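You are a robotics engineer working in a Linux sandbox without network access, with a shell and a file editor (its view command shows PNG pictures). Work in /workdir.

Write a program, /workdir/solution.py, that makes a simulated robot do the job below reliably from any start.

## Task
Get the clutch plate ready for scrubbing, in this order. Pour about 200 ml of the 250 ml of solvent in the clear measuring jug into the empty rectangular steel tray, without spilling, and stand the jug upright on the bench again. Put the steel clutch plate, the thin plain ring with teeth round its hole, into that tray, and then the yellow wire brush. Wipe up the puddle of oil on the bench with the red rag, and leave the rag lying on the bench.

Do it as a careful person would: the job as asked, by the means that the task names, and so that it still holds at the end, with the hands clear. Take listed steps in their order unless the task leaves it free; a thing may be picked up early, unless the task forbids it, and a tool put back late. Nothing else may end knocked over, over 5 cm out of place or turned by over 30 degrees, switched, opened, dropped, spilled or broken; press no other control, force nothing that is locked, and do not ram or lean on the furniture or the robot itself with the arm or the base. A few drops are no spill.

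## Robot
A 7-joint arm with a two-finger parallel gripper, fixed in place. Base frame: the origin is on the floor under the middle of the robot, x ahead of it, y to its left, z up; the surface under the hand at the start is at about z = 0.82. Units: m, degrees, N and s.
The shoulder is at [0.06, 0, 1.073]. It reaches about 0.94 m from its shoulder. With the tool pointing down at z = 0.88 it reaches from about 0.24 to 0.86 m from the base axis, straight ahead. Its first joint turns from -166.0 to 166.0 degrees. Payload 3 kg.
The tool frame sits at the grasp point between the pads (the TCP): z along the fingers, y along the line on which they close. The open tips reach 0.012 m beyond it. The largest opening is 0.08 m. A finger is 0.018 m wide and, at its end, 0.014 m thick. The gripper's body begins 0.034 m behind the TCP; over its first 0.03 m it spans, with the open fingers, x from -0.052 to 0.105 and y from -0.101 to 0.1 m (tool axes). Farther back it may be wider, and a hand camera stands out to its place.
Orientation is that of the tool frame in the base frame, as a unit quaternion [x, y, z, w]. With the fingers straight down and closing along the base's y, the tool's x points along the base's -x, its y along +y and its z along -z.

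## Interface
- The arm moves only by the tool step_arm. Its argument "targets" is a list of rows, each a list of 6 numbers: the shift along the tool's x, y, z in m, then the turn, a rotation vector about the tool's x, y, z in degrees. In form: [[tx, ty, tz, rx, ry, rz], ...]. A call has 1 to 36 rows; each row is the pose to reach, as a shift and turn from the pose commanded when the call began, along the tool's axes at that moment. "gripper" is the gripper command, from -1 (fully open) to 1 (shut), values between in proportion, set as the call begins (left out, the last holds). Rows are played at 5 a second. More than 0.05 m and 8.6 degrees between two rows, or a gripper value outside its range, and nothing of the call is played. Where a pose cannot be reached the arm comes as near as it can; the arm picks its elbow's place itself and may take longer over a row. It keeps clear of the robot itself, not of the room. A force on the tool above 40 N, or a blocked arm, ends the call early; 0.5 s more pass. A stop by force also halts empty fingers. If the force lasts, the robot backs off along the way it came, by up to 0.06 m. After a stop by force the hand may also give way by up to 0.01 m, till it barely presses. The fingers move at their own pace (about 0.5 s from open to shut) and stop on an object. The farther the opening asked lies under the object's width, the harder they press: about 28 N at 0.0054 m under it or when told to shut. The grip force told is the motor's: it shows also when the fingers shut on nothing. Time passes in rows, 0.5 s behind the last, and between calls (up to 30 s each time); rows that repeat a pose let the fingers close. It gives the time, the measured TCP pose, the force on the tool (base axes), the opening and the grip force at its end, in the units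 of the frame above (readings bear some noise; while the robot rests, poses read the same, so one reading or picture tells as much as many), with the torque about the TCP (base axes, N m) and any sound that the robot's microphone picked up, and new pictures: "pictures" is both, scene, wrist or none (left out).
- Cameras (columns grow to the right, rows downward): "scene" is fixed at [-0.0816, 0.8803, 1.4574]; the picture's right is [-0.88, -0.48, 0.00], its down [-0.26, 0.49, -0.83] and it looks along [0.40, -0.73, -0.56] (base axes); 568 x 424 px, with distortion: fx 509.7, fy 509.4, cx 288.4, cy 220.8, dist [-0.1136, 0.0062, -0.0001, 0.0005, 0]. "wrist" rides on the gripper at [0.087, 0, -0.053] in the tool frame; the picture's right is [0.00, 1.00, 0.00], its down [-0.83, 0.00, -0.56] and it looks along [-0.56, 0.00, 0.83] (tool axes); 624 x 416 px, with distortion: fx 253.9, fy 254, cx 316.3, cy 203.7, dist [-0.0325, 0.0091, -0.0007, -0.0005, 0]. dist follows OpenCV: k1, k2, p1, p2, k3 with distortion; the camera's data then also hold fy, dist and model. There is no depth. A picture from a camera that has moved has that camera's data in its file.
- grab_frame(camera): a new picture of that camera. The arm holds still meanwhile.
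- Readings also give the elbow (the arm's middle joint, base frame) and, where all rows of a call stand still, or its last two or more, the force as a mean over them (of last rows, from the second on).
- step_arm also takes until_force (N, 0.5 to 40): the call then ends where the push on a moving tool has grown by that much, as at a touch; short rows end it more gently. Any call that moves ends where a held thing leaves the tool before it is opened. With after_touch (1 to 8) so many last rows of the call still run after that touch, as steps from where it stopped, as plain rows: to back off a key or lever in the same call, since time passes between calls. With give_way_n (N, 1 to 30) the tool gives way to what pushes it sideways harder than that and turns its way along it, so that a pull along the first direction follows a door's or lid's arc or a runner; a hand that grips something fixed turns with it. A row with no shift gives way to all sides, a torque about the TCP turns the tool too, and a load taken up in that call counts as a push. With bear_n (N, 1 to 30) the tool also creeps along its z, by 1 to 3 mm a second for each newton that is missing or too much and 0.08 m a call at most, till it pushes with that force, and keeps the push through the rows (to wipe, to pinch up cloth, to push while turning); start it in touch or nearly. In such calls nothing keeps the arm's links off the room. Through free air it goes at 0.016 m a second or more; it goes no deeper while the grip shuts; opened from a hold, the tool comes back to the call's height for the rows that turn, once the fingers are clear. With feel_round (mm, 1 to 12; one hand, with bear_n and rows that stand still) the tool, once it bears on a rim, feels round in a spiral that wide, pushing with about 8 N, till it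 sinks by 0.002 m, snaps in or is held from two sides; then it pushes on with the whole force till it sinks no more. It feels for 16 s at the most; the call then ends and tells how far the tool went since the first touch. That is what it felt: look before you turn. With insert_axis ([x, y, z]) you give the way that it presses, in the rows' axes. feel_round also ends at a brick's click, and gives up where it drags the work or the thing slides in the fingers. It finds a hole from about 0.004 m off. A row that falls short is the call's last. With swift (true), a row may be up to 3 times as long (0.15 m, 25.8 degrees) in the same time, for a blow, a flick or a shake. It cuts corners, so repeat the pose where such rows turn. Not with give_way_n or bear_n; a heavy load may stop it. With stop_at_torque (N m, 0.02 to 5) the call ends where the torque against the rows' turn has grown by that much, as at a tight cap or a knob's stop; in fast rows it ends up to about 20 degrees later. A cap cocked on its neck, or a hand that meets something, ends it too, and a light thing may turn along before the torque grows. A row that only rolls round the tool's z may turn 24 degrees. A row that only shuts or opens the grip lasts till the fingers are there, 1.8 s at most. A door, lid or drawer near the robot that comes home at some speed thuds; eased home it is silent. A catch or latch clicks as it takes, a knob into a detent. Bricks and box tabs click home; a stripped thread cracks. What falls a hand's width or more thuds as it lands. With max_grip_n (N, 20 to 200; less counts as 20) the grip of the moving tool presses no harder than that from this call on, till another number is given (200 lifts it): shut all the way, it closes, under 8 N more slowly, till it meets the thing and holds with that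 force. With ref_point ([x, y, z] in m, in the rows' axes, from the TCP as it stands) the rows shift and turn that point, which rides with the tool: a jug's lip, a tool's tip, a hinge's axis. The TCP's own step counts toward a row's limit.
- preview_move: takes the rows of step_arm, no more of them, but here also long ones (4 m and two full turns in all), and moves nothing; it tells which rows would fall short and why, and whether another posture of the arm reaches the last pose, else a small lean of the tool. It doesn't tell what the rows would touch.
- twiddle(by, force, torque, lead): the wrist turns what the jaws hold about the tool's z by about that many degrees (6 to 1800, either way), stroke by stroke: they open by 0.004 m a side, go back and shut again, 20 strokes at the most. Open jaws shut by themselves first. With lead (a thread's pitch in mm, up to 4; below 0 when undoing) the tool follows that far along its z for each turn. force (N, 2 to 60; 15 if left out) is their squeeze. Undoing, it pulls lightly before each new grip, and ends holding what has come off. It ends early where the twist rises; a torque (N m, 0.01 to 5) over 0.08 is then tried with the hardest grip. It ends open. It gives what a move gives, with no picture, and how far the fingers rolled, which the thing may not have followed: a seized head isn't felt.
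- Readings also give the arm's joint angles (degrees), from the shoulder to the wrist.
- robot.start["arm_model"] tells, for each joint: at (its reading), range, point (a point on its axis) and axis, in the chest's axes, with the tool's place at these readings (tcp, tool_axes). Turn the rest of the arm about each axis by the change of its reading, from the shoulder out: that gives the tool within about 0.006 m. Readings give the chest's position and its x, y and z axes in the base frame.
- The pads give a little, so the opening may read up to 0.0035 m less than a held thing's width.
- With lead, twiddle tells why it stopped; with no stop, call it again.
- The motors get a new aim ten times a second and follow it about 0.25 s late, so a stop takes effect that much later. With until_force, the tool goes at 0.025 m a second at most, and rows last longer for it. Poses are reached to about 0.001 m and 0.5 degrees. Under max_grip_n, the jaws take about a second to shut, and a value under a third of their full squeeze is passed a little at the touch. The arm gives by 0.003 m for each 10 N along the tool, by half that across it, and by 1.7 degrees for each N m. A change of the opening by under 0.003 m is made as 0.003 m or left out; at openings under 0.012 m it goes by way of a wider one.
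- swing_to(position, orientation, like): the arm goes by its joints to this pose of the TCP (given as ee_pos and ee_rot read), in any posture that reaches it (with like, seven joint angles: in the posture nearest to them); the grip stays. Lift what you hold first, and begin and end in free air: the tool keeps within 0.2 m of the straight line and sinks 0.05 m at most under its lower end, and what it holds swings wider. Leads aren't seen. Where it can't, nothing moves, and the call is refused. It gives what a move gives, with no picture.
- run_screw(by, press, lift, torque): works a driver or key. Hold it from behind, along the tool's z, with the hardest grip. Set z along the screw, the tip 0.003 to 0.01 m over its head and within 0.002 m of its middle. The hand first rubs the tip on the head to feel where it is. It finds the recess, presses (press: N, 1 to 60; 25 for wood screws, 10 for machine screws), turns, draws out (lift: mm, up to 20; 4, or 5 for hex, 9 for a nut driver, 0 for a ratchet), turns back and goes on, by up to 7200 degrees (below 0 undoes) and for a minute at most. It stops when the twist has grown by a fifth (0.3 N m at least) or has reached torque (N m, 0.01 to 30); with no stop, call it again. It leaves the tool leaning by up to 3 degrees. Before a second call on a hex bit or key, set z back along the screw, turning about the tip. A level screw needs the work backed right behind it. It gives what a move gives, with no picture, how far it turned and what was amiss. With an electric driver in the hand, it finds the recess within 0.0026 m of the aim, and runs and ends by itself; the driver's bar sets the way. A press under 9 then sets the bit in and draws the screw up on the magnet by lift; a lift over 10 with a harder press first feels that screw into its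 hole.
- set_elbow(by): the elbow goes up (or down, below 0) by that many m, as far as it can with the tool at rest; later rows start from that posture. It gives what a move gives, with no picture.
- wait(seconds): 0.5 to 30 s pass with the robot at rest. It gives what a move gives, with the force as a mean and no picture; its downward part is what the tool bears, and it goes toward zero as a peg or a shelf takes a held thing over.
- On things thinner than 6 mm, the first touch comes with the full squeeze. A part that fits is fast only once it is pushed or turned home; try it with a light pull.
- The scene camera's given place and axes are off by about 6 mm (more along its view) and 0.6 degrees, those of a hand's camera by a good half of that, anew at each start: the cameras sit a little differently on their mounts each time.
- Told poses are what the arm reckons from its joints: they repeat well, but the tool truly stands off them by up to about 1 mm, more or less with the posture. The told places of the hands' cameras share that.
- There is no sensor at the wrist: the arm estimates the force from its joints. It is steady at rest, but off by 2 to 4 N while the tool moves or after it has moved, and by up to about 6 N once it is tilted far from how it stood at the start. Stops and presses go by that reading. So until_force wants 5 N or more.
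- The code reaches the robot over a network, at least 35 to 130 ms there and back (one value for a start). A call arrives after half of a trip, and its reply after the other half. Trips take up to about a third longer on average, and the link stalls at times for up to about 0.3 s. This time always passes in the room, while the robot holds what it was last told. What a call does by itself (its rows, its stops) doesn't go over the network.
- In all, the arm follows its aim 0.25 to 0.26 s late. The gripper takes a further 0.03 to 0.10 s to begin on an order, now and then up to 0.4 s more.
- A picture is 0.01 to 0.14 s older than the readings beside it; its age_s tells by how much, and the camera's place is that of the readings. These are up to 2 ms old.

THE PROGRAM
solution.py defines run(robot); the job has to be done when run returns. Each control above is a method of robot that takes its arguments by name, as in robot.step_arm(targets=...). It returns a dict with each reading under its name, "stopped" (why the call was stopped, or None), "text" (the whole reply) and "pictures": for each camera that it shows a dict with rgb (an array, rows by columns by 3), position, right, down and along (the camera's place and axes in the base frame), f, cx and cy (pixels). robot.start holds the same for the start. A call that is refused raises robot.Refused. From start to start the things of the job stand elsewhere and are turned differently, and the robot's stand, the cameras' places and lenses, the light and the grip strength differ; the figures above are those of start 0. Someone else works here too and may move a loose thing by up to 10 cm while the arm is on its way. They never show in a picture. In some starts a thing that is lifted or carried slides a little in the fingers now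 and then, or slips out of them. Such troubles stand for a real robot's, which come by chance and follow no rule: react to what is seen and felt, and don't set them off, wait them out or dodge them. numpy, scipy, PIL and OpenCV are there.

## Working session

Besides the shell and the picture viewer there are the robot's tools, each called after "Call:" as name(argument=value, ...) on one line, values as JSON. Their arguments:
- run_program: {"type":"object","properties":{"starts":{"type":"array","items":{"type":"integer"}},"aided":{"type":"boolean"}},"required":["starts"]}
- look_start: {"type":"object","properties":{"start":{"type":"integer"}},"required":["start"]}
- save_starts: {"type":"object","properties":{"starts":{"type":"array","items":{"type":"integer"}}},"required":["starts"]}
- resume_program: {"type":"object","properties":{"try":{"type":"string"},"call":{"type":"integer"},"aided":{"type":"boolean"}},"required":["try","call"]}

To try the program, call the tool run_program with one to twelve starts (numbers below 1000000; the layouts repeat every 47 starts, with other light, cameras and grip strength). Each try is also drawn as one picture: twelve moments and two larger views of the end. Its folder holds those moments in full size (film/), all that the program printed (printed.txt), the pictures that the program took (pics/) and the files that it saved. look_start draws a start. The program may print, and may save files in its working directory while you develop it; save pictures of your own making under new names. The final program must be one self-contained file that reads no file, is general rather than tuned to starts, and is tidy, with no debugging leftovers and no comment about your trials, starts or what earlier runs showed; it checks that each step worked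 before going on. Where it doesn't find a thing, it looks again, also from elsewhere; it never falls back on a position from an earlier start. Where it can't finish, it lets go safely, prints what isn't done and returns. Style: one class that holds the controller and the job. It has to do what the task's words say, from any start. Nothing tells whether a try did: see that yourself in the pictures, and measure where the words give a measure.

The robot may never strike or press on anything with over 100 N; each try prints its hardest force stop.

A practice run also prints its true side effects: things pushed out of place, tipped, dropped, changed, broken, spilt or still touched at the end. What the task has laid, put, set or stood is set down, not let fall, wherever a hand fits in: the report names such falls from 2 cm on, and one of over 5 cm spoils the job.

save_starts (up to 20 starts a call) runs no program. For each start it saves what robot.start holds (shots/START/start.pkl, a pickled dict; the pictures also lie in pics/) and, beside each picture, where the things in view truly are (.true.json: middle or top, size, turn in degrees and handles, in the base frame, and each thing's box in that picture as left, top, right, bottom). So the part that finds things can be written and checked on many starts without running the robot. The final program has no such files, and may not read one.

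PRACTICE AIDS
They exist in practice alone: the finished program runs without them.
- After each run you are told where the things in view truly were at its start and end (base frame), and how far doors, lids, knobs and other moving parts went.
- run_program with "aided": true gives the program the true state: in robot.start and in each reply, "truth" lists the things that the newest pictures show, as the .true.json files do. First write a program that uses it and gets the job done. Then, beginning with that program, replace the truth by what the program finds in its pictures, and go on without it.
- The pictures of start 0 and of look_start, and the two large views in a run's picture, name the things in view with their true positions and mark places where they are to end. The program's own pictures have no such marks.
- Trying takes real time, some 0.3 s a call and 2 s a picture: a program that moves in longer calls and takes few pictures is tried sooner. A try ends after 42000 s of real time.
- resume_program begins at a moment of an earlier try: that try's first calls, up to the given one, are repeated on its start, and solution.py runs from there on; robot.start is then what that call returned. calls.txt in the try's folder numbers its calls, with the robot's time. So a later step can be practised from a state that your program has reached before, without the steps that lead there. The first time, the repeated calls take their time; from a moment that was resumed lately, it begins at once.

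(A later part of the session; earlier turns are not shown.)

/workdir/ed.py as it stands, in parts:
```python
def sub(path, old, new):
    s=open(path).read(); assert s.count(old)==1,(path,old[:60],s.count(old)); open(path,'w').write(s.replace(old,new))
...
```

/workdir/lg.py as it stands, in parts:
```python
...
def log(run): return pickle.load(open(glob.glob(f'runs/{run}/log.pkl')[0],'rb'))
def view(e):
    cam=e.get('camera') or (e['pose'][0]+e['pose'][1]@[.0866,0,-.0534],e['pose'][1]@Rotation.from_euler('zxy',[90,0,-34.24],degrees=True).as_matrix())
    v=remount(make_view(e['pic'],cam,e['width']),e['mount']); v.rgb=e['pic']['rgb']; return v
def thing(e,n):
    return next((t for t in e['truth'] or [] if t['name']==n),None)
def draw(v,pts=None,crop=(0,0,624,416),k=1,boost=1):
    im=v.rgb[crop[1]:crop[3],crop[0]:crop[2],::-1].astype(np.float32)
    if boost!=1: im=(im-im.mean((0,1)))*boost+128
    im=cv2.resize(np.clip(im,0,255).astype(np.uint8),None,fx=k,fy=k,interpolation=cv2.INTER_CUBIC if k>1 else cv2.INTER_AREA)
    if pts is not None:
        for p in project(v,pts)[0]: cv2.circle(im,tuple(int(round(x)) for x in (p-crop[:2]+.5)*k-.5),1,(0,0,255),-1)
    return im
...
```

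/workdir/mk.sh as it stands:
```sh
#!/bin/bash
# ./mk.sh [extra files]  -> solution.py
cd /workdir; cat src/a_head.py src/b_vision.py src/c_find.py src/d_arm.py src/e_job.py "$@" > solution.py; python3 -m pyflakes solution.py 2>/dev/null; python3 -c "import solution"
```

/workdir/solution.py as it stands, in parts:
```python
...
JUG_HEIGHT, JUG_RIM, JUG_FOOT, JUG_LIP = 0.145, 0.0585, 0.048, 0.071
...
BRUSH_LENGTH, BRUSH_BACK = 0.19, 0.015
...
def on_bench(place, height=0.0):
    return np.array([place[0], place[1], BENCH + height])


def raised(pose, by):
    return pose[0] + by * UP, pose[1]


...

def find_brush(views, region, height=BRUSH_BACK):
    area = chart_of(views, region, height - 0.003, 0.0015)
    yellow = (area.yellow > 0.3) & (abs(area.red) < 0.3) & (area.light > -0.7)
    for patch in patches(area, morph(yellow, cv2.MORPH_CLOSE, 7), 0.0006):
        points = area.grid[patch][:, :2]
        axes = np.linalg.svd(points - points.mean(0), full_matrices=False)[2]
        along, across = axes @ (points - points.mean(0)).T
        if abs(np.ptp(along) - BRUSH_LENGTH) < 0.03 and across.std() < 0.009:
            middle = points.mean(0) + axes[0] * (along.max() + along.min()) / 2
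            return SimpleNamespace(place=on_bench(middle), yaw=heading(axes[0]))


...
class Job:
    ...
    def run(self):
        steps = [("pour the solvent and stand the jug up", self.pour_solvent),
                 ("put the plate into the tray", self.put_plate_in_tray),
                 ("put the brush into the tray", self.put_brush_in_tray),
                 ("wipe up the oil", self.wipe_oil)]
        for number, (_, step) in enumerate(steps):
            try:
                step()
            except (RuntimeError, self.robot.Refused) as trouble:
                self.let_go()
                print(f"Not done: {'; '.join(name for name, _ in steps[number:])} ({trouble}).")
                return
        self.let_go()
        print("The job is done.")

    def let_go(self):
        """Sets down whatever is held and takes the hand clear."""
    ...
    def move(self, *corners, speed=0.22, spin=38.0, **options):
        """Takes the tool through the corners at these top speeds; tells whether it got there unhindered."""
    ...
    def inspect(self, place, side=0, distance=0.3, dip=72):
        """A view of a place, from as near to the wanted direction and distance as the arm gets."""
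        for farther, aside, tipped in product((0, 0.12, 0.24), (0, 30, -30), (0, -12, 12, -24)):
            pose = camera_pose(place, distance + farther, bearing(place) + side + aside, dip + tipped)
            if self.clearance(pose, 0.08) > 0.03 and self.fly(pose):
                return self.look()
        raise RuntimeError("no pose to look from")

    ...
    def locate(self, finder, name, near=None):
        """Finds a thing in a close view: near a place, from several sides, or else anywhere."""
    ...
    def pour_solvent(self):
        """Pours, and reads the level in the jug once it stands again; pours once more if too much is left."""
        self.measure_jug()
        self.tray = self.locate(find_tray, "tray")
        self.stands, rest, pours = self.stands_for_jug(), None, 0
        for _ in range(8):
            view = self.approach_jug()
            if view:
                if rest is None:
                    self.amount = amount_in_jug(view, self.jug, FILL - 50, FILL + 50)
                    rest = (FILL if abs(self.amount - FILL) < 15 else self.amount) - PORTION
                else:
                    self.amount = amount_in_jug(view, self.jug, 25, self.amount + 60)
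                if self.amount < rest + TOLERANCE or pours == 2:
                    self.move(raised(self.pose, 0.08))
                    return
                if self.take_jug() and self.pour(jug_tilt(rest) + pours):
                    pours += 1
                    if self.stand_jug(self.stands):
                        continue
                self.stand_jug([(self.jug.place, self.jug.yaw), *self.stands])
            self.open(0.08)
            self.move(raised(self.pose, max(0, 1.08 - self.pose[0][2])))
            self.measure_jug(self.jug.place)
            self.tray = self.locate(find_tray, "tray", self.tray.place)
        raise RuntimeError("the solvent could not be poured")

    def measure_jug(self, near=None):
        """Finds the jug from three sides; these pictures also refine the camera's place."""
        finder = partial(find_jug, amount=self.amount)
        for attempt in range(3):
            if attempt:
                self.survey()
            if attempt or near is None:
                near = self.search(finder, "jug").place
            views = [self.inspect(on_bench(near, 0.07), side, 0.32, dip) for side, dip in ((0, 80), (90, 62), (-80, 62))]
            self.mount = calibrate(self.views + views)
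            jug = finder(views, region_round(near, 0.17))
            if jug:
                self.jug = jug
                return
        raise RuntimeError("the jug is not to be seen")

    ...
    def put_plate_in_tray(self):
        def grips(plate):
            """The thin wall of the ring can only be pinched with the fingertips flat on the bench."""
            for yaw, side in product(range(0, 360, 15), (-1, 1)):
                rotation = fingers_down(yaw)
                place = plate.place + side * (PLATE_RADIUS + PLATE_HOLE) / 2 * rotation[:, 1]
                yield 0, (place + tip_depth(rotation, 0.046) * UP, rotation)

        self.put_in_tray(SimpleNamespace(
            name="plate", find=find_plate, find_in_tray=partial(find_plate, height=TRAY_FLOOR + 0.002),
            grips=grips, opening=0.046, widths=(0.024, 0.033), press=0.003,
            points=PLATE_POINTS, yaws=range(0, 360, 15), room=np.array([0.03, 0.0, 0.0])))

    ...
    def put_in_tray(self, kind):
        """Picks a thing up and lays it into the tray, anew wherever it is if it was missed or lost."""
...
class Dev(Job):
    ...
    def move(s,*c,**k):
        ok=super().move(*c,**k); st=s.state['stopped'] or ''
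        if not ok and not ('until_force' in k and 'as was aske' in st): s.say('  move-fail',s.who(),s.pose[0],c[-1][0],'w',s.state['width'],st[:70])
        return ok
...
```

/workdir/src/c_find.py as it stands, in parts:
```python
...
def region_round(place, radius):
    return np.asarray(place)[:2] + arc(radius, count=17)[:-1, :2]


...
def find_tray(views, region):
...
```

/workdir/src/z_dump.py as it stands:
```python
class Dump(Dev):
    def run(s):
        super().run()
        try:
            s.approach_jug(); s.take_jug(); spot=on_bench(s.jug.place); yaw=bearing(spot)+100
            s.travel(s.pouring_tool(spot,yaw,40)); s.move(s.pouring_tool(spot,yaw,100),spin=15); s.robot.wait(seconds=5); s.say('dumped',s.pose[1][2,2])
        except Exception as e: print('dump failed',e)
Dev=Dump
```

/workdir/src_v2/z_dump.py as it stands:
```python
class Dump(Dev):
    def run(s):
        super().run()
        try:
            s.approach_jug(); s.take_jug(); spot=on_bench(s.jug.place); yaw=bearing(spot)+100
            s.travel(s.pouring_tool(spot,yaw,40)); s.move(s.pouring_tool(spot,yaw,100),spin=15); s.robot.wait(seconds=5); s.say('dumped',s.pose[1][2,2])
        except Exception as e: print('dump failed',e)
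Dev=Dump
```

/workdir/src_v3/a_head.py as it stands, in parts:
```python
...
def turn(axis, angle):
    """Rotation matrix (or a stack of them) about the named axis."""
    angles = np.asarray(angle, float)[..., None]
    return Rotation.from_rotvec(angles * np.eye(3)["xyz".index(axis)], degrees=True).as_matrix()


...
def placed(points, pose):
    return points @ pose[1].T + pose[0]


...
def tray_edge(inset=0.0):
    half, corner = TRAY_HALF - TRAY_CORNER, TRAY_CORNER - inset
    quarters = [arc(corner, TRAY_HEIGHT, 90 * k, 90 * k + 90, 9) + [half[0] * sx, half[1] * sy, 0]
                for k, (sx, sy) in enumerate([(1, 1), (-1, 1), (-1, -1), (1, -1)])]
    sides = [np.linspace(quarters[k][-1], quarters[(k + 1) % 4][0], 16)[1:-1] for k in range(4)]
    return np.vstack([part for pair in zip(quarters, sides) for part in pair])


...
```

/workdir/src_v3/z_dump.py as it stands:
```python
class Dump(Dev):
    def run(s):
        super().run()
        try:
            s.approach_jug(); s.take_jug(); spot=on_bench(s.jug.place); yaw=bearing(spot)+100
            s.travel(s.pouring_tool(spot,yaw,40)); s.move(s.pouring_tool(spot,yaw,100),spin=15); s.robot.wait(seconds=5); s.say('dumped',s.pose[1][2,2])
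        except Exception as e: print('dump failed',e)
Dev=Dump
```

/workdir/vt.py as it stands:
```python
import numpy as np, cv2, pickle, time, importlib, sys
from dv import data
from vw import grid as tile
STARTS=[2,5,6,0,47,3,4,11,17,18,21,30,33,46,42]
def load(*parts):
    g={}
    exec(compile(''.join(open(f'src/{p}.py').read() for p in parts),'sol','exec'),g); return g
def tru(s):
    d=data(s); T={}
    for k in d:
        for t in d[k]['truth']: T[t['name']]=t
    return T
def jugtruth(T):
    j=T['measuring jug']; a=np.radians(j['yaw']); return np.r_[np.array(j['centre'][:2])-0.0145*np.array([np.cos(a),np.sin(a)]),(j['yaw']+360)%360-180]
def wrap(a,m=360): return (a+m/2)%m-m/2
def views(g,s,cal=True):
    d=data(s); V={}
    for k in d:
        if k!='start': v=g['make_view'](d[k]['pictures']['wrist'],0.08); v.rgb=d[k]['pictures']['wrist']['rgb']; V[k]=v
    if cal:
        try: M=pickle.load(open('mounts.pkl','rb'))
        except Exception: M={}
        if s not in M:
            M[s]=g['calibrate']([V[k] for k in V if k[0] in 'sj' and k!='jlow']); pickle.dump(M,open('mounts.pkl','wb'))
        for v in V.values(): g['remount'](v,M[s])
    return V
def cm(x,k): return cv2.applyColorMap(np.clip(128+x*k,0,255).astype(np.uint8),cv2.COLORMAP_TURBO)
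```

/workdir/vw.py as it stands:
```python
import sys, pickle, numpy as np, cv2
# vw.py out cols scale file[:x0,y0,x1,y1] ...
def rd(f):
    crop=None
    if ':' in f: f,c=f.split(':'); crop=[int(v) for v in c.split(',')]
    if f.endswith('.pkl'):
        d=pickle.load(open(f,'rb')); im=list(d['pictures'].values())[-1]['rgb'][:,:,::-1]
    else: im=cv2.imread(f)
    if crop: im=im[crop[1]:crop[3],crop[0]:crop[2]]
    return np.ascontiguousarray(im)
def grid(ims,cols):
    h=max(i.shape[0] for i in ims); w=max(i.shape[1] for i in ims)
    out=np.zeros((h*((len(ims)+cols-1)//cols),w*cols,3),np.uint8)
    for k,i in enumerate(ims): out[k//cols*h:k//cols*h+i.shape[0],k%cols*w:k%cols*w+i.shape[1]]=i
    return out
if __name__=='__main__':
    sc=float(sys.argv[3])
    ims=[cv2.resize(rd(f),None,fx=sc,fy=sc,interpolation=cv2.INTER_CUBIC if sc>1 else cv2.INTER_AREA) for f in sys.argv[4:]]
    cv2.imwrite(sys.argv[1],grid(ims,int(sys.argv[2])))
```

```bash
cd /workdir && cat > t44.py <<'E'
from lg import *
ims=[]
for d in sorted(glob.glob('runs/028_*')+glob.glob('runs/024_*')):
    L=log(d[5:]); i=next(k for k,e in enumerate(L) if '/pour/' in e['tag']); e=L[i]; v=view(e)
    t=find_tray([v],region_round(e['tray'].place,0.12))
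    t2=find_tray([v],region_round(e['tray'].place+[.06,.07,0],0.12))
    print(d[5:],t and ((t.place-e['tray'].place)*1e3,round((t.yaw-e['tray'].yaw+90)%180-90,1)),t2 and (t2.place-e['tray'].place)*1e3)
    ims.append(draw(v,placed(tray_edge(),(e['tray'].place,turn('z',e['tray'].yaw))),k=.5))
cv2.imwrite('tmp/a.png',tile(ims[:12],4))
E
python3 t44.py
```

```text
024_start10 None None
024_start13 (array([ 50.33, -46.33,   0.  ]), np.float64(9.6)) [ 50.33 -46.33   0.  ]
024_start16 (array([-14.67, -62.33,   0.  ]), np.float64(-28.0)) [  0.67 -59.     0.  ]
024_start17 None None
024_start19 (array([ 57.67, -44.33,   0.  ]), np.float64(11.1)) [ 56.67 -47.     0.  ]
024_start30 (array([ 50.67, -53.67,   0.  ]), np.float64(7.8)) [ 50.67 -53.67   0.  ]
024_start40 None None
024_start6 None None
028_start1 None None
028_start28 None None
028_start29 None None
028_start31 None None
028_start32 None None
028_start33 (array([ 28.67, -67.33,   0.  ]), np.float64(4.0)) None
028_start34 None None
028_start35 None None
028_start36 (array([ 43.  , -49.67,   0.  ]), np.float64(-16.2)) [ 43.   -49.67   0.  ]
028_start38 None None
028_start39 None None
028_start41 None None
```

View /workdir/tmp/a.png

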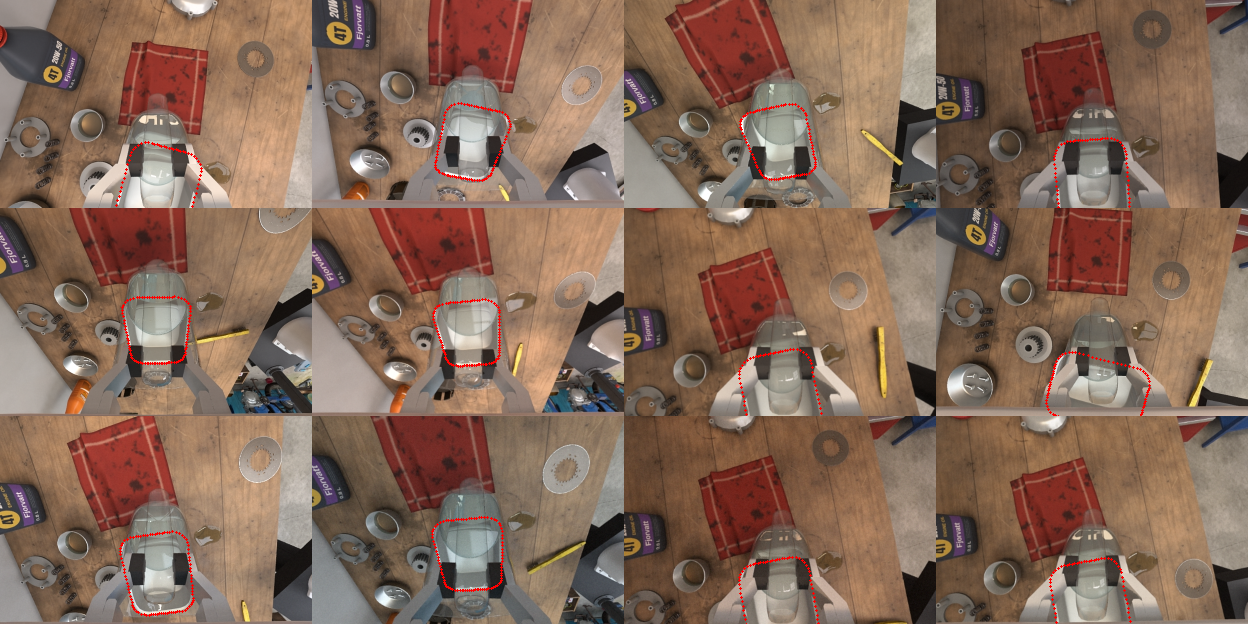

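```bash
cd /workdir && grep -i -h "moved\|someone" runs/009_start6/printed.txt runs/010_start11/printed.txt runs/018_start51/printed.txt | cut -c1-300 | head; ls runs | cut -c1-3 | uniq -c | tr '\n' ' '
```

```text
j0 refused it found no way there; nothing moved
j0 refused it found no way there; nothing moved
refused 1.08 it found no way there; nothing moved
refused 1.04 it found no way there; nothing moved
refused 1.08 it found no way there; nothing moved
refused 1.04 it found no way there; nothing moved
refused 1.08 it found no way there; nothing moved
refused 1.04 it found no way there; nothing moved
      1 002       1 005       1 006       1 007       1 008       3 009      12 010       1 011       1 012       2 013       1 014       1 015       8 016      10 017       1 018       8 019      12 020       8 021       6 022       4 023       8 024       6 025       8 026       3 027      12 028 
```

```bash
cd /workdir && ls -d runs/*start39*; for d in runs/012* runs/013*; do echo == $d; head -c 700 $d/printed.txt; echo; head -12 $d/calls.txt | cut -c1-160; done
```

```text
runs/013_start39
runs/017_start39
runs/028_start39
== runs/012_start2
(-0.093, 0, 0.119) 0 0 0.0218 31.6 tilt 12 12 [0.867, 1.045]
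(-0.09, 0, 0.126) 0 0 0.0218 32.0 tilt 9 9 [0.876, 1.047]
(-0.086, 0, 0.13) 0 0 0.0218 31.6 tilt 1 1 [0.899, 1.046]
(-0.072, 0, 0.132) 0 0 0.0218 32.2 tilt 0 0 [0.9, 1.045]
(-0.072, 0, 0.126) 0 0 0.0 24.9 tilt 22 22 [0.866, 1.066]
(-0.088, 0, 0.127) 0 40 0.0218 32.3 tilt 10 10 [0.874, 1.047]
(0, 0.056, 0.122) 0 0 0.0044 32.4 tilt 5 5 [0.891, 1.045]
(-0.024, 0.051, 0.122) 25 0 0.0044 32.1 tilt 5 5 [0.887, 1.047]

1 0.1 s grab_frame
2 3.0 s swing_to
3 3.8 s step_arm
4 5.1 s step_arm
5 6.7 s step_arm
6 8.8 s step_arm
7 8.9 s grab_frame
8 12.4 s wait
9 12.5 s grab_frame
10 12.5 s grab_frame
11 13.7 s step_arm
12 15.0 s step_arm
== runs/013_start0
(-0.089, 0, 0.133) 0.0219 28.4 sag 15 after back tilt 57 max lever 0.023
(-0.085, 0, 0.131) 0.0 21.6 sag 86 after back tilt 86 max lever -0.040
(-0.085, 0, 0.135) 0.0 22.2 sag 86 after back tilt 86 max lever -0.044
(-0.081, 0, 0.134) 0.0 21.4 sag 86 after back tilt 86 max lever -0.045
(-0.076, 0, 0.135) 0.0 21.7 sag 86 after back tilt 86 max lever -0.048
(-0.072, 0, 0.135) 0.0 21.4 sag 86 after back tilt 86 max lever -0.050
(-0.072, 0, 0.139) 0.0 22.0 sag 86 after back tilt 86 max lever -0.054

1 0.1 s grab_frame
2 4.2 s swing_to
3 5.5 s step_arm
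4 6.8 s step_arm
5 8.4 s step_arm
6 8.5 s grab_frame
7 10.7 s step_arm
8 10.8 s grab_frame
9 14.0 s step_arm
10 17.2 s step_arm
11 17.4 s grab_frame
12 17.5 s grab_frame
== runs/013_start39
(-0.089, 0, 0.133) 0.0 30.0 sag 0 after back tilt 0 max lever 0.116
(-0.085, 0, 0.131) 0.0218 39.0 sag 0 after back tilt 1 max lever 0.111
(-0.085, 0, 0.135) 0.0218 38.9 sag 1 after back tilt 7 max lever 0.106
(-0.081, 0, 0.134) 0.0218 38.8 sag 0 after back tilt 2 max lever 0.108
(-0.076, 0, 0.135) 0.0218 39.3 sag 8 after back tilt 13 max lever 0.090
(-0.072, 0, 0.135) 0.0217 39.0 sag 1 after back tilt 8 max lever 0.093
(-0.072, 0, 0.139) 0.0217 38.9 sag 0 after back tilt 0 max lever 0.103

1 0.1 s grab_frame
2 3.5 s swing_to
3 4.8 s step_arm
4 6.0 s step_arm
5 7.6 s step_arm
6 7.7 s grab_frame
7 9.0 s step_arm
8 9.1 s grab_frame
9 12.3 s step_arm
10 15.5 s step_arm
11 15.6 s grab_frame
12 15.8 s grab_frame
```

```bash
cd /workdir && cp -r src src_v3b && cat ed.py && python3 - <<'E'
from ed import *
sub(C,'''        along, across = axes @ (points - points.mean(0)).T
        if abs(np.ptp(along) - BRUSH_LENGTH) < 0.03 and across.std() < 0.009:
            middle = points.mean(0) + axes[0] * (along.max() + along.min()) / 2
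''','''        axes *= np.copysign(1, axes[0] @ (points.mean(0) - views[0].origin[:2]))
        along, across = axes @ (points - points.mean(0)).T
        if abs(np.ptp(along) - BRUSH_LENGTH) < 0.03 and across.std() < 0.009:
            middle = points.mean(0) + axes[0] * (along.min() + min(np.ptp(along), BRUSH_LENGTH) / 2)
''')
sub(C,'''def find_brush(views, region, height=BRUSH_BACK):
''','''def find_brush(views, region, height=BRUSH_BACK):
    """A yellow strip, measured from its near end: the raised head looks longer when it points away."""
''')
sub(J,'''            views = [self.inspect(on_bench(near, 0.07), side, 0.32, dip) for side, dip in ((0, 80), (90, 62), (-80, 62))]
''','''            middle = on_bench(near, JUG_HEIGHT / 2)
            views = [self.inspect(middle, side, 0.32, dip) for side, dip in ((0, 80), (90, 62), (-80, 62))]
''')
sub(J,'''                    self.move(raised(self.pose, 0.08))
                    return
''','''                    self.move(raised(self.pose, 0.08))
                    print(f"The jug stands again, with about {self.amount:.0f} ml left in it.")
                    return
''')
sub(J,'''        self.put_in_tray(SimpleNamespace(
            name="plate"''','''        self.tray = self.locate(find_tray, "tray", self.tray.place)
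        self.put_in_tray(SimpleNamespace(
            name="plate"''')
sub(J,'''            except (RuntimeError, self.robot.Refused) as trouble:
                self.let_go()''','''            except (RuntimeError, ValueError, self.robot.Refused) as trouble:
                self.let_go()''')
E
cat > t45.py <<'E'
from lg import *
for d in sorted(glob.glob('runs/028_*')+glob.glob('runs/024_*')):
    L=log(d[5:]); out=[]
    for e in L:
        if 'put_brush' in e['tag'] and 'survey' not in e['tag']:
            t=thing(e,'yellow wire brush'); 
            if not t: continue
            c=np.array(t['centre']); b=find_brush([view(e)],region_round(c,.02),BRUSH_BACK+(.004 if 'is_in' in e['tag'] else 0))
            out.append(b and ((b.place-c)@turn('z',t['yaw'])*1e3)[:2].round(1).tolist())
    print(d[5:],out)
E
python3 t45.py; ./mk.sh; awk 'length>120' solution.py
```

```text
def sub(path, old, new):
    s=open(path).read(); assert s.count(old)==1,(path,old[:60],s.count(old)); open(path,'w').write(s.replace(old,new))
def cut(path, first, last, new):
    s=open(path).read(); i=s.index(first); j=s.index(last,i) if last else len(s); open(path,'w').write(s[:i]+new+s[j:])
A,B,C,D,J='src/a_head.py','src/b_vision.py','src/c_find.py','src/d_arm.py','src/e_job.py'
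024_start10 [[1.9, 0.7], [2.8, 0.1], [-0.7, -4.9], [-1.7, -1.2], [-0.7, -4.1], [2.1, -2.3], [-0.7, -4.2], [-8.7, 4.5], [0.7, 7.1], [-0.0, 7.3]]
024_start13 [[0.0, -0.4], [0.7, -0.0], [1.1, -0.8]]
024_start16 [[0.2, -1.0], [0.8, -0.8], [2.3, 1.3]]
024_start17 [[0.7, -0.4], [1.8, -0.1], [1.6, 1.6]]
024_start19 [[1.0, 0.2], [1.0, 0.1], [1.6, 1.9]]
024_start30 [[0.4, 0.1], [0.6, -0.1], [2.7, -1.5]]
024_start40 [[1.1, 0.6], [2.7, -0.0], [1.6, 1.2]]
024_start6 [[0.8, 0.4], [2.7, -0.3], [1.9, -0.1]]
028_start1 [[0.9, -0.9], [0.6, 0.3], [2.8, -1.6]]
028_start28 [[-0.0, -1.0], [3.8, -0.7], [2.2, -1.2]]
028_start29 [[-0.6, -0.3], [-0.6, -0.1], [1.6, -0.9]]
028_start31 [[0.6, -0.1], [2.7, -0.9], [1.0, 0.8]]
028_start32 [[0.0, -0.4], [1.0, -0.6], [0.5, 1.5]]
028_start33 [[2.0, -1.3], [-1.4, 0.2], [1.0, -1.0], [1.5, -1.5], [2.7, 1.5]]
028_start34 [[1.5, 0.6], [1.3, 0.7], [3.2, -0.2]]
028_start35 [[-0.6, -0.4], [4.4, 0.3], [2.7, -1.5]]
028_start36 [[1.9, 0.1], [2.2, -0.8], [2.7, 0.1]]
028_start38 [[0.4, 0.2], [1.7, -1.6], [-0.5, 1.3]]
028_start39 [[1.9, 0.1], [2.9, -0.1], [2.7, 1.0]]
028_start41 [[0.9, 0.5], [1.5, -0.6], [1.0, 0.8]]
```

```bash
cd /workdir && ./mk.sh src/z_dev.py src/z_dump.py
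```

```text
(no output)
```

Call:
run_program(starts=[49,50,54,55,58,65,69,73,89,90,91,92], aided=true)

```text
start 49: the program ran to its end; ended at 347 s after 229 calls; force stops 0; side effects: none; picture: runs/029_start49/film.png
truly, at the start (base frame, m): measuring jug middle [0.477, 0.247, 0.892], turned 156.0 degrees; wash tray middle [0.67, -0.16, 0.847], turned 90.0 degrees; workbench top top [0.708, -0.13, 0.82], turned -90.0 degrees; steel clutch plate middle [0.419, -0.517, 0.821], turned 98.0 degrees; yellow wire brush middle [0.451, -0.081, 0.826], turned 114.0 degrees; red rag middle [0.72, -0.42, 0.823], its own corners [[0.624, -0.554, 0.821], [0.841, -0.52, 0.821], [0.814, -0.286, 0.821], [0.59, -0.317, 0.821]], 99% lying open
truly, at the end (base frame, m): measuring jug middle [0.503, 0.229, 0.901], turned -62.0 degrees; wash tray middle [0.67, -0.16, 0.847], turned 90.0 degrees; workbench top top [0.708, -0.13, 0.82], turned -90.0 degrees; yellow wire brush middle [0.669, -0.156, 0.831], turned -90.0 degrees; red rag middle [0.663, -0.421, 0.829], its own corners [[0.549, -0.479, 0.823], [0.747, -0.431, 0.821], [0.72, -0.334, 0.821], [0.55, -0.382, 0.821]], 43% lying open; friction disc middle [0.678, 0.141, 0.828], turned 26.0 degrees; friction disc middle [0.678, 0.143, 0.825], turned 13.0 degrees; friction disc middle [0.678, 0.145, 0.822], turned 0.0 degrees; clutch basket middle [0.838, 0.155, 0.84], turned 0.0 degrees; clutch hub middle [0.818, -0.13, 0.837], turned 0.0 degrees
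The jug stands again, with about 48 ml left in it.
The job is done.
dump failed 'NoneType' object is not subscriptable

start 50: the program ran to its end; ended at 338 s after 223 calls; force stops 0; side effects: jug tipped; spilled 43 ml or g; jug is still touched; something was spilt; picture: runs/029_start50/film.png
truly, at the start (base frame, m): measuring jug middle [0.159, 0.374, 0.892], turned -4.0 degrees; wash tray middle [0.587, 0.29, 0.847], turned 135.0 degrees; workbench top top [0.593, 0.338, 0.82], turned -45.0 degrees; steel clutch plate middle [0.737, -0.115, 0.821], turned 2.0 degrees; yellow wire brush middle [0.376, 0.141, 0.826], turned 59.0 degrees; red rag middle [0.806, 0.142, 0.823], its own corners [[0.833, -0.022, 0.821], [0.963, 0.157, 0.821], [0.778, 0.302, 0.821], [0.642, 0.122, 0.821]], 99% lying open
truly, at the end (base frame, m): measuring jug middle [0.202, 0.374, 0.993], turned 178.0 degrees; wash tray middle [0.587, 0.29, 0.847], turned 135.0 degrees; workbench top top [0.593, 0.338, 0.82], turned -45.0 degrees; yellow wire brush middle [0.587, 0.289, 0.83], turned 136.0 degrees; red rag middle [0.766, 0.066, 0.829], its own corners [[0.651, 0.043, 0.828], [0.86, 0.009, 0.821], [0.733, 0.175, 0.821], [0.685, 0.074, 0.821]], 45% lying open; friction disc middle [0.38, 0.508, 0.828], turned 71.0 degrees; friction disc middle [0.378, 0.51, 0.825], turned 58.0 degrees; friction disc middle [0.377, 0.511, 0.822], turned 45.0 degrees
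The jug stands again, with about 37 ml left in it.
The job is done.

start 54: the program ran to its end; ended at 346 s after 232 calls; force stops 0; side effects: jug tipped; spilled 54 ml or g; jug is still touched; something was spilt; picture: runs/029_start54/film.png
truly, at the start (base frame, m): measuring jug middle [0.157, 0.427, 0.892], turned -155.0 degrees; wash tray middle [0.622, 0.325, 0.847], turned 135.0 degrees; workbench top top [0.628, 0.373, 0.82], turned -45.0 degrees; steel clutch plate middle [0.595, 0.012, 0.821], turned 124.0 degrees; yellow wire brush middle [0.386, 0.182, 0.826], turned -159.0 degrees; red rag middle [0.842, 0.177, 0.823], its own corners [[0.868, 0.014, 0.821], [0.998, 0.192, 0.821], [0.813, 0.338, 0.821], [0.677, 0.157, 0.821]], 99% lying open; friction disc middle [0.415, 0.544, 0.828], turned 71.0 degrees; friction disc middle [0.414, 0.545, 0.825], turned 58.0 degrees; friction disc middle [0.412, 0.547, 0.822], turned 45.0 degrees
truly, at the end (base frame, m): measuring jug middle [0.253, 0.418, 0.995], turned 175.0 degrees; wash tray middle [0.622, 0.325, 0.847], turned 135.0 degrees; workbench top top [0.628, 0.373, 0.82], turned -45.0 degrees; yellow wire brush middle [0.621, 0.327, 0.831], turned -45.0 degrees; red rag middle [0.794, 0.109, 0.83], its own corners [[0.776, 0.033, 0.821], [0.85, 0.09, 0.821], [0.717, 0.199, 0.821], [0.68, 0.066, 0.821]], 49% lying open; friction disc middle [0.415, 0.544, 0.828], turned 71.0 degrees; friction disc middle [0.414, 0.545, 0.825], turned 58.0 degrees; friction disc middle [0.412, 0.547, 0.822], turned 45.0 degrees
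truly, parts that move: degreaser spray trigger turns from 0 (shut) to 20 (open) degrees: -0 at the start, -0 to -0 on the way, -0 at the end
The jug stands again, with about 61 ml left in it.
The job is done.

start 55: the program ran to its end; ended at 336 s after 231 calls; force stops 0; side effects: jug tipped; spilled 42 ml or g; jug is still touched; something was spilt; picture: runs/029_start55/film.png
truly, at the start (base frame, m): measuring jug middle [0.232, 0.356, 0.892], turned 75.0 degrees; wash tray middle [0.622, 0.325, 0.847], turned 135.0 degrees; workbench top top [0.628, 0.373, 0.82], turned -45.0 degrees; steel clutch plate middle [0.598, -0.062, 0.821], turned 142.0 degrees; yellow wire brush middle [0.393, 0.146, 0.826], turned 149.0 degrees; red rag middle [0.841, 0.177, 0.823], its own corners [[0.868, 0.014, 0.821], [0.998, 0.192, 0.821], [0.813, 0.338, 0.821], [0.677, 0.158, 0.821]], 99% lying open
truly, at the end (base frame, m): measuring jug middle [0.289, 0.354, 0.995], turned 161.0 degrees; wash tray middle [0.622, 0.325, 0.847], turned 135.0 degrees; workbench top top [0.628, 0.373, 0.82], turned -45.0 degrees; yellow wire brush middle [0.623, 0.327, 0.831], turned 136.0 degrees; red rag middle [0.803, 0.111, 0.83], its own corners [[0.75, 0.019, 0.821], [0.877, 0.094, 0.821], [0.751, 0.237, 0.821], [0.712, 0.087, 0.821]], 47% lying open; friction disc middle [0.415, 0.544, 0.828], turned 71.0 degrees; friction disc middle [0.414, 0.545, 0.825], turned 58.0 degrees; friction disc middle [0.412, 0.547, 0.822], turned 45.0 degrees
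The jug stands again, with about 51 ml left in it.
The job is done.

start 58: the program ran to its end; ended at 540 s after 368 calls; force stops 0; side effects: jug tipped; spilled 51 ml or g; jug is still touched; something was spilt; picture: runs/029_start58/film.png
truly, at the start (base frame, m): measuring jug middle [0.352, 0.117, 0.892], turned 101.0 degrees; wash tray middle [0.62, -0.26, 0.847], turned 90.0 degrees; workbench top top [0.658, -0.23, 0.82], turned -90.0 degrees; steel clutch plate middle [0.375, -0.659, 0.821], turned 175.0 degrees; yellow wire brush middle [0.382, -0.132, 0.826], turned -75.0 degrees; red rag middle [0.67, -0.52, 0.823], its own corners [[0.574, -0.654, 0.821], [0.791, -0.62, 0.821], [0.764, -0.386, 0.821], [0.54, -0.417, 0.821]], 99% lying open; friction disc middle [0.628, 0.041, 0.828], turned 26.0 degrees; friction disc middle [0.628, 0.043, 0.825], turned 13.0 degrees; friction disc middle [0.628, 0.045, 0.822], turned 0.0 degrees
truly, at the end (base frame, m): measuring jug middle [0.449, 0.082, 0.993], turned 118.0 degrees; wash tray middle [0.62, -0.26, 0.847], turned 90.0 degrees; workbench top top [0.658, -0.23, 0.82], turned -90.0 degrees; yellow wire brush middle [0.619, -0.256, 0.831], turned -91.0 degrees; red rag middle [0.633, -0.519, 0.829], its own corners [[0.585, -0.637, 0.821], [0.714, -0.499, 0.821], [0.602, -0.422, 0.821], [0.522, -0.481, 0.821]], 46% lying open; friction disc middle [0.628, 0.041, 0.828], turned 26.0 degrees; friction disc middle [0.628, 0.043, 0.825], turned 13.0 degrees; friction disc middle [0.628, 0.045, 0.822], turned 0.0 degrees; left workbench drawer middle [0.571, 0.118, 0.678], slid to 0.0 (shut 0.0, open 0.545); clutch basket middle [0.788, 0.055, 0.84], turned 0.0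 degrees
truly, parts that move: left workbench drawer slides from 0 (shut) to 545 (open) mm: 0 at the start, 0 to 0 on the way, 0 at the end; degreaser spray trigger turns from 0 (shut) to 20 (open) degrees: -0 at the start, -0 to -0 on the way, -0 at the end; right workbench drawer slides from 0 (shut) to 545 (open) mm: 0 at the start, 0 to 0 on the way, 0 at the end
The jug stands again, with about 59 ml left in it.
The job is done.

start 65: the program ran to its end; ended at 432 s after 294 calls; force stops 0; side effects: jug tipped; spilled 50 ml or g; jug is still touched; something was spilt; picture: runs/029_start65/film.png
truly, at the start (base frame, m): measuring jug middle [0.308, 0.47, 0.892], turned 135.0 degrees; wash tray middle [0.587, 0.36, 0.847], turned 135.0 degrees; workbench top top [0.593, 0.409, 0.82], turned -45.0 degrees; steel clutch plate middle [0.397, 0.117, 0.821], turned -40.0 degrees; yellow wire brush middle [0.271, 0.302, 0.826], turned -69.0 degrees; red rag middle [0.806, 0.212, 0.823], its own corners [[0.833, 0.049, 0.821], [0.963, 0.227, 0.821], [0.778, 0.373, 0.821], [0.642, 0.193, 0.821]], 99% lying open
truly, at the end (base frame, m): measuring jug middle [0.277, 0.561, 0.994], turned 174.0 degrees; wash tray middle [0.587, 0.36, 0.847], turned 135.0 degrees; workbench top top [0.593, 0.409, 0.82], turned -45.0 degrees; yellow wire brush middle [0.586, 0.363, 0.831], turned -45.0 degrees; red rag middle [0.759, 0.155, 0.83], its own corners [[0.78, 0.087, 0.821], [0.79, 0.117, 0.821], [0.663, 0.233, 0.821], [0.661, 0.12, 0.821]], 37% lying open; friction disc middle [0.38, 0.579, 0.828], turned 71.0 degrees; friction disc middle [0.378, 0.58, 0.825], turned 58.0 degrees; friction disc middle [0.377, 0.582, 0.822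], turned 45.0 degrees; clutch basket middle [0.483, 0.702, 0.84], turned 45.0 degrees
The jug stands again, with about 60 ml left in it.
The job is done.

start 69: the program ran to its end; ended at 330 s after 226 calls; force stops 0; side effects: jug tipped; spilled 56 ml or g; jug is still touched; something was spilt; picture: runs/029_start69/film.png
truly, at the start (base frame, m): measuring jug middle [0.17, 0.501, 0.892], turned 104.0 degrees; wash tray middle [0.622, 0.325, 0.847], turned 135.0 degrees; workbench top top [0.628, 0.373, 0.82], turned -45.0 degrees; steel clutch plate middle [0.641, 0.018, 0.821], turned 41.0 degrees; yellow wire brush middle [0.333, 0.238, 0.826], turned 105.0 degrees; red rag middle [0.841, 0.177, 0.823], its own corners [[0.868, 0.014, 0.821], [0.998, 0.192, 0.821], [0.813, 0.338, 0.821], [0.677, 0.158, 0.821]], 99% lying open
truly, at the end (base frame, m): measuring jug middle [0.233, 0.483, 0.995], turned 178.0 degrees; wash tray middle [0.622, 0.325, 0.847], turned 135.0 degrees; workbench top top [0.628, 0.373, 0.82], turned -45.0 degrees; steel clutch plate middle [0.624, 0.325, 0.825], turned 70.0 degrees; yellow wire brush middle [0.622, 0.326, 0.83], turned 135.0 degrees; red rag middle [0.799, 0.122, 0.831], its own corners [[0.851, 0.096, 0.821], [0.862, 0.077, 0.821], [0.728, 0.196, 0.821], [0.676, 0.102, 0.821]], 39% lying open; friction disc middle [0.415, 0.544, 0.828], turned 71.0 degrees; friction disc middle [0.414, 0.545, 0.825], turned 58.0 degrees; friction disc middle [0.412, 0.547, 0.822], turned 45.0 degrees; cross screwdriver middle [0.119, 0.854, 0.835], turned 48.0 degrees
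The jug stands again, with about 59 ml left in it.
The job is done.

start 73: the program ran to its end; ended at 325 s after 211 calls; force stops 0; side effects: none; picture: runs/029_start73/film.png
truly, at the start (base frame, m): measuring jug middle [0.226, 0.317, 0.892], turned 130.0 degrees; wash tray middle [0.587, 0.219, 0.847], turned 135.0 degrees; workbench top top [0.593, 0.267, 0.82], turned -45.0 degrees; steel clutch plate middle [0.667, -0.21, 0.821], turned -74.0 degrees; yellow wire brush middle [0.385, 0.104, 0.826], turned -142.0 degrees; red rag middle [0.806, 0.071, 0.823], its own corners [[0.833, -0.092, 0.821], [0.962, 0.086, 0.821], [0.778, 0.232, 0.821], [0.642, 0.052, 0.821]], 99% lying open
truly, at the end (base frame, m): measuring jug middle [0.254, 0.329, 0.901], turned -16.0 degrees; wash tray middle [0.587, 0.219, 0.847], turned 135.0 degrees; workbench top top [0.593, 0.267, 0.82], turned -45.0 degrees; yellow wire brush middle [0.585, 0.221, 0.831], turned -44.0 degrees; friction disc middle [0.38, 0.438, 0.828], turned 71.0 degrees; friction disc middle [0.378, 0.439, 0.825], turned 58.0 degrees; friction disc middle [0.377, 0.441, 0.822], turned 45.0 degrees; clutch basket middle [0.483, 0.561, 0.84], turned 45.0 degrees; clutch hub middle [0.67, 0.345, 0.837], turned 45.0 degrees; clutch bolt middle [0.646, 0.54, 0.828], turned 33.0 degrees
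The jug stands again, with about 53 ml left in it.
The job is done.
dump failed 'NoneType' object is not subscriptable

start 89: the program ran to its end; ended at 330 s after 223 calls; force stops 0; side effects: jug tipped; spilled 48 ml or g; jug is still touched; something was spilt; picture: runs/029_start89/film.png
truly, at the start (base frame, m): measuring jug middle [0.485, 0.322, 0.892], turned -16.0 degrees; wash tray middle [0.62, -0.16, 0.847], turned 90.0 degrees; workbench top top [0.658, -0.13, 0.82], turned -90.0 degrees; steel clutch plate middle [0.354, -0.415, 0.821], turned -10.0 degrees; yellow wire brush middle [0.386, -0.071, 0.826], turned 49.0 degrees; red rag middle [0.67, -0.42, 0.823], its own corners [[0.574, -0.554, 0.821], [0.791, -0.52, 0.821], [0.764, -0.286, 0.821], [0.54, -0.317, 0.821]], 99% lying open
truly, at the end (base frame, m): measuring jug middle [0.511, 0.29, 0.993], turned 140.0 degrees; wash tray middle [0.62, -0.16, 0.847], turned 90.0 degrees; workbench top top [0.658, -0.13, 0.82], turned -90.0 degrees; steel clutch plate middle [0.619, -0.161, 0.825], turned 36.0 degrees; yellow wire brush middle [0.621, -0.16, 0.83], turned 90.0 degrees; red rag middle [0.585, -0.446, 0.83], its own corners [[0.487, -0.512, 0.821], [0.642, -0.406, 0.821], [0.591, -0.323, 0.821], [0.49, -0.42, 0.821]], 46% lying open; friction disc middle [0.628, 0.141, 0.828], turned 26.0 degrees; friction disc middle [0.628, 0.143, 0.825], turned 13.0 degrees; friction disc middle [0.628, 0.145, 0.822], turned 0.0 degrees; clutch basket middle [0.788, 0.155, 0.84], turned 0.0 degrees
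truly, parts that move: degreaser spray trigger turns from 0 (shut) to 20 (open) degrees: -0 at the start, -0 to -0 on the way, -0 at the end
The jug stands again, with about 54 ml left in it.
The job is done.

start 90: the program ran to its end; ended at 344 s after 229 calls; force stops 0; side effects: jug tipped; spilled 45 ml or g; jug is still touched; something was spilt; picture: runs/029_start90/film.png
truly, at the start (base frame, m): measuring jug middle [0.088, 0.414, 0.892], turned -46.0 degrees; wash tray middle [0.587, 0.29, 0.847], turned 135.0 degrees; workbench top top [0.593, 0.338, 0.82], turned -45.0 degrees; steel clutch plate middle [0.499, -0.021, 0.821], turned 58.0 degrees; yellow wire brush middle [0.35, 0.122, 0.825], turned 46.0 degrees; red rag middle [0.806, 0.142, 0.823], its own corners [[0.833, -0.021, 0.821], [0.962, 0.157, 0.821], [0.778, 0.302, 0.821], [0.642, 0.122, 0.821]], 99% lying open; friction disc middle [0.38, 0.508, 0.828], turned 71.0 degrees; friction disc middle [0.378, 0.51, 0.825], turned 58.0 degrees; friction disc middle [0.377, 0.511, 0.822], turned 45.0 degrees; clutch basket middle [0.483, 0.631, 0.84], turned 45.0 degrees; degreaser spray trigger middle [0.564, 0.791, 1.0], turned to -0.0 degrees (shut 0.0, open 20.0)
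truly, at the end (base frame, m): measuring jug middle [0.136, 0.441, 0.994], turned -175.0 degrees; wash tray middle [0.587, 0.29, 0.847], turned 135.0 degrees; workbench top top [0.593, 0.338, 0.82], turned -45.0 degrees; yellow wire brush middle [0.586, 0.29, 0.831], turned 134.0 degrees; red rag middle [0.751, 0.102, 0.831], its own corners [[0.678, -0.001, 0.828], [0.817, 0.141, 0.821], [0.687, 0.14, 0.821], [0.688, 0.071, 0.832]], 31% lying open; friction disc middle [0.38, 0.508, 0.828], turned 71.0 degrees; friction disc middle [0.378, 0.51, 0.825], turned 58.0 degrees; friction disc middle [0.377, 0.511, 0.822], turned 45.0 degrees; cross screwdriver middle [0.083, 0.819, 0.835], turned 48.0 degrees
truly, parts that move: degreaser spray trigger turns from 0 (shut) to 20 (open) degrees: -0 at the start, -0 to -0 on the way, -0 at the end; right workbench drawer slides from 0 (shut) to 545 (open) mm: 0 at the start, 0 to 0 on the way, 0 at the end
The jug stands again, with about 49 ml left in it.
The job is done.

start 91: the program ran to its end; ended at 334 s after 223 calls; force stops 0; side effects: jug tipped; spilled 49 ml or g; jug is still touched; something was spilt; picture: runs/029_start91/film.png
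truly, at the start (base frame, m): measuring jug middle [0.14, 0.436, 0.892], turned -65.0 degrees; wash tray middle [0.552, 0.325, 0.847], turned 135.0 degrees; workbench top top [0.557, 0.373, 0.82], turned -45.0 degrees; steel clutch plate middle [0.577, -0.089, 0.821], turned -73.0 degrees; yellow wire brush middle [0.446, 0.094, 0.826], turned -33.0 degrees; red rag middle [0.771, 0.177, 0.823], its own corners [[0.798, 0.014, 0.821], [0.927, 0.192, 0.821], [0.743, 0.338, 0.821], [0.606, 0.157, 0.821]], 99% lying open
truly, at the end (base frame, m): measuring jug middle [0.182, 0.444, 0.994], turned 179.0 degrees; wash tray middle [0.552, 0.325, 0.847], turned 135.0 degrees; workbench top top [0.557, 0.373, 0.82], turned -45.0 degrees; yellow wire brush middle [0.549, 0.327, 0.831], turned -45.0 degrees; red rag middle [0.726, 0.119, 0.828], its own corners [[0.71, 0.0, 0.821], [0.835, 0.16, 0.821], [0.681, 0.246, 0.821], [0.611, 0.078, 0.821]], 56% lying open; friction disc middle [0.344, 0.544, 0.828], turned 71.0 degrees; friction disc middle [0.343, 0.545, 0.825], turned 58.0 degrees; friction disc middle [0.342, 0.547, 0.822], turned 45.0 degrees
The jug stands again, with about 51 ml left in it.
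The job is done.

start 92: the program ran to its end; ended at 346 s after 223 calls; force stops 0; side effects: jug tipped; spilled 46 ml or g; jug is still touched; something was spilt; picture: runs/029_start92/film.png
truly, at the start (base frame, m): measuring jug middle [0.155, 0.488, 0.892], turned 86.0 degrees; wash tray middle [0.622, 0.325, 0.847], turned 135.0 degrees; workbench top top [0.628, 0.373, 0.82], turned -45.0 degrees; steel clutch plate middle [0.494, 0.063, 0.821], turned 30.0 degrees; yellow wire brush middle [0.269, 0.392, 0.826], turned 39.0 degrees; red rag middle [0.842, 0.177, 0.823], its own corners [[0.868, 0.014, 0.821], [0.998, 0.192, 0.821], [0.813, 0.338, 0.821], [0.677, 0.157, 0.821]], 99% lying open
truly, at the end (base frame, m): measuring jug middle [0.11, 0.557, 0.993], turned -169.0 degrees; wash tray middle [0.622, 0.325, 0.847], turned 135.0 degrees; workbench top top [0.628, 0.373, 0.82], turned -45.0 degrees; yellow wire brush middle [0.621, 0.327, 0.83], turned 136.0 degrees; red rag middle [0.808, 0.079, 0.828], its own corners [[0.714, -0.002, 0.821], [0.88, 0.042, 0.821], [0.831, 0.202, 0.821], [0.716, 0.114, 0.821]], 42% lying open; cross screwdriver middle [0.119, 0.854, 0.835], turned 48.0 degrees; friction disc middle [0.415, 0.544, 0.828], turned 71.0 degrees; spanner middle [0.087, 0.9, 0.824], turned 43.0 degrees; friction disc middle [0.414, 0.545, 0.825], turned 58.0 degrees; friction disc middle [0.412, 0.547, 0.822], turned 45.0 degrees
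The jug stands again, with about 57 ml left in it.
The job is done.
```

```bash
cd /workdir && python3 sm.py 029 | cut -c1-260; for s in 49 73; do echo == $s; tail -7 runs/029_start$s/events.txt | cut -c1-200; done; cat > t46.py <<'E'
from lg import *
for s in (49,73):
    L=log(f'029_start{s}'); last=None
    for i,e in enumerate(L):
        t=thing(e,'measuring jug')
        if t and (t['centre'],t['tilt'])!=last: print(s,i,round(e['time']),e['tag'][-45:],t['centre'],t['yaw'],t['tilt']); last=(t['centre'],t['tilt'])
E
python3 t46.py
```

```text
029_start49 t 347 looks 43 ml [245, 48, 48] top 1.4 78.3 true [77] shuts 6 short 0 201 move-fail travel LOST 347 move-fail take_jug LOST 347 JUG LOST | The jug stands again, with about 48 ml left in it.
ok
dump failed 'NoneType' object is not subscriptable
029_start50 t 332 looks 42 ml [245, 37, 37] top 9.8 78.4 true [78] shuts 5 short 0 | The jug stands again, with about 37 ml left in it.
ok
029_start54 t 340 looks 42 ml [248, 61, 61] top 1.9 77.9 true [77] shuts 5 short 0 | The jug stands again, with about 61 ml left in it.
ok
029_start55 t 330 looks 42 ml [248, 51, 51] top 21.4 78.2 true [77] shuts 5 short 0 | The jug stands again, with about 51 ml left in it.
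ok
029_start58 t 534 looks 62 ml [246, 243, 59, 59] top 2.2 77.9 true [77] shuts 11 short 0 79 JUG SLID 231 move-fail pick_up LOST 259 move-fail travel LOST 282 move-fail pick_up LOST 341 move-fail travel LOST 370 move-fail travel LOST | The jug stands again, wit
ok
029_start65 t 427 looks 55 ml [244, 198, 60, 60] top 1.0 77.6 true [77] shuts 6 short 2 100 JUG SLID | The jug stands again, with about 60 ml left in it.
ok
029_start69 t 324 looks 42 ml [241, 59, 59] top 1.5 77.6 true [76] shuts 5 short 0 | The jug stands again, with about 59 ml left in it.
ok
029_start73 t 325 looks 41 ml [241, 53, 53] top 21.3 77.7 true [77] shuts 5 short 0 325 move-fail take_jug LOST 325 JUG LOST | The jug stands again, with about 53 ml left in it.
ok
dump failed 'NoneType' object is not subscriptable
029_start89 t 325 looks 42 ml [241, 54, 54] top 1.6 78.6 true [77] shuts 5 short 0 | The jug stands again, with about 54 ml left in it.
ok
029_start90 t 338 looks 42 ml [250, 49, 49] top 1.5 78.5 true [77] shuts 5 short 0 | The jug stands again, with about 49 ml left in it.
ok
029_start91 t 328 looks 42 ml [245, 51, 51] top 18.3 77.9 true [77] shuts 5 short 0 | The jug stands again, with about 51 ml left in it.
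ok
029_start92 t 340 looks 42 ml [241, 57, 57] top 2.2 78.3 true [77] shuts 5 short 0 | The jug stands again, with about 57 ml left in it.
ok
== 49
  335 look 40 approach_jug
  337 look 41 approach_jug
  337 AMOUNT 48.056
  344 shut take_jug/take_jug [0.54, 0.168, 0.939] 101 w 0.022 44.9 j3 -1.2
  344 look 42 take_jug/take_jug
  347   move-fail take_jug/take_jug [0.539, 0.168, 1.019] [0.54, 0.168, 1.019] w 0.0 stopped in row 13: the held thing left the tool; the commanded pose is
  347   JUG LOST
== 73
  314 look 38 approach_jug
  315 look 39 approach_jug
  315 AMOUNT 52.722
  322 shut take_jug/take_jug [0.324, 0.285, 0.939] 104 w 0.022 21.3 j3 -1.3
  322 look 40 take_jug/take_jug
  325   move-fail take_jug/take_jug [0.325, 0.285, 1.019] [0.324, 0.285, 1.019] w 0.0 stopped in row 13: the held thing left the tool; the commanded pose is
  325   JUG LOST
49 0 6 olvent/pour_solvent/measure_jug/search/survey [0.477, 0.247, 0.892] 156.0 0
49 11 70 pour_solvent/pour_solvent/take_jug/take_jug [0.477, 0.247, 0.893] 156.0 0
49 12 74 solvent/take_jug/take_jug/check_jug/check_jug [0.476, 0.247, 0.972] 156.0 0
49 13 88 solvent/pour_solvent/pour/check_jug/check_jug [0.661, -0.289, 0.993] -94.0 38
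49 14 90 solvent/pour_solvent/pour/check_jug/check_jug [0.66, -0.286, 0.993] -94.0 49
49 15 97 solvent/pour_solvent/pour/check_jug/check_jug [0.66, -0.274, 0.982] -94.0 67
49 16 100 solvent/pour_solvent/pour/check_jug/check_jug [0.661, -0.266, 0.977] -93.0 72
49 17 107 solvent/pour_solvent/pour/check_jug/check_jug [0.661, -0.263, 0.974] -94.0 77
49 18 111 nt/pour_solvent/stand_jug/check_jug/check_jug [0.659, -0.288, 0.993] -95.0 37
49 19 120 nt/pour_solvent/stand_jug/check_jug/check_jug [0.501, 0.238, 0.93] -60.0 0
49 20 132 pour_solvent/pour_solvent/approach_jug [0.503, 0.235, 0.892] -60.0 0
49 42 344 take_jug/take_jug [0.503, 0.235, 0.893] -60.0 0
73 0 5 olvent/pour_solvent/measure_jug/search/survey [0.226, 0.317, 0.892] 130.0 0
73 11 70 pour_solvent/pour_solvent/take_jug/take_jug [0.226, 0.317, 0.893] 130.0 0
73 12 73 solvent/take_jug/take_jug/check_jug/check_jug [0.214, 0.332, 0.946] 131.0 20
73 13 87 solvent/pour_solvent/pour/check_jug/check_jug [0.658, 0.11, 0.99] -57.0 39
73 14 90 solvent/pour_solvent/pour/check_jug/check_jug [0.654, 0.114, 0.99] -55.0 49
73 15 97 solvent/pour_solvent/pour/check_jug/check_jug [0.649, 0.121, 0.98] -53.0 68
73 16 100 solvent/pour_solvent/pour/check_jug/check_jug [0.647, 0.127, 0.975] -56.0 74
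73 17 106 solvent/pour_solvent/pour/check_jug/check_jug [0.642, 0.132, 0.972] -53.0 77
73 18 110 nt/pour_solvent/stand_jug/check_jug/check_jug [0.657, 0.112, 0.99] -57.0 37
73 19 118 nt/pour_solvent/stand_jug/check_jug/check_jug [0.232, 0.337, 0.944] -29.0 20
73 20 134 pour_solvent/pour_solvent/approach_jug [0.259, 0.324, 0.892] -30.0 0
73 40 322 take_jug/take_jug [0.258, 0.324, 0.893] -30.0 0
```

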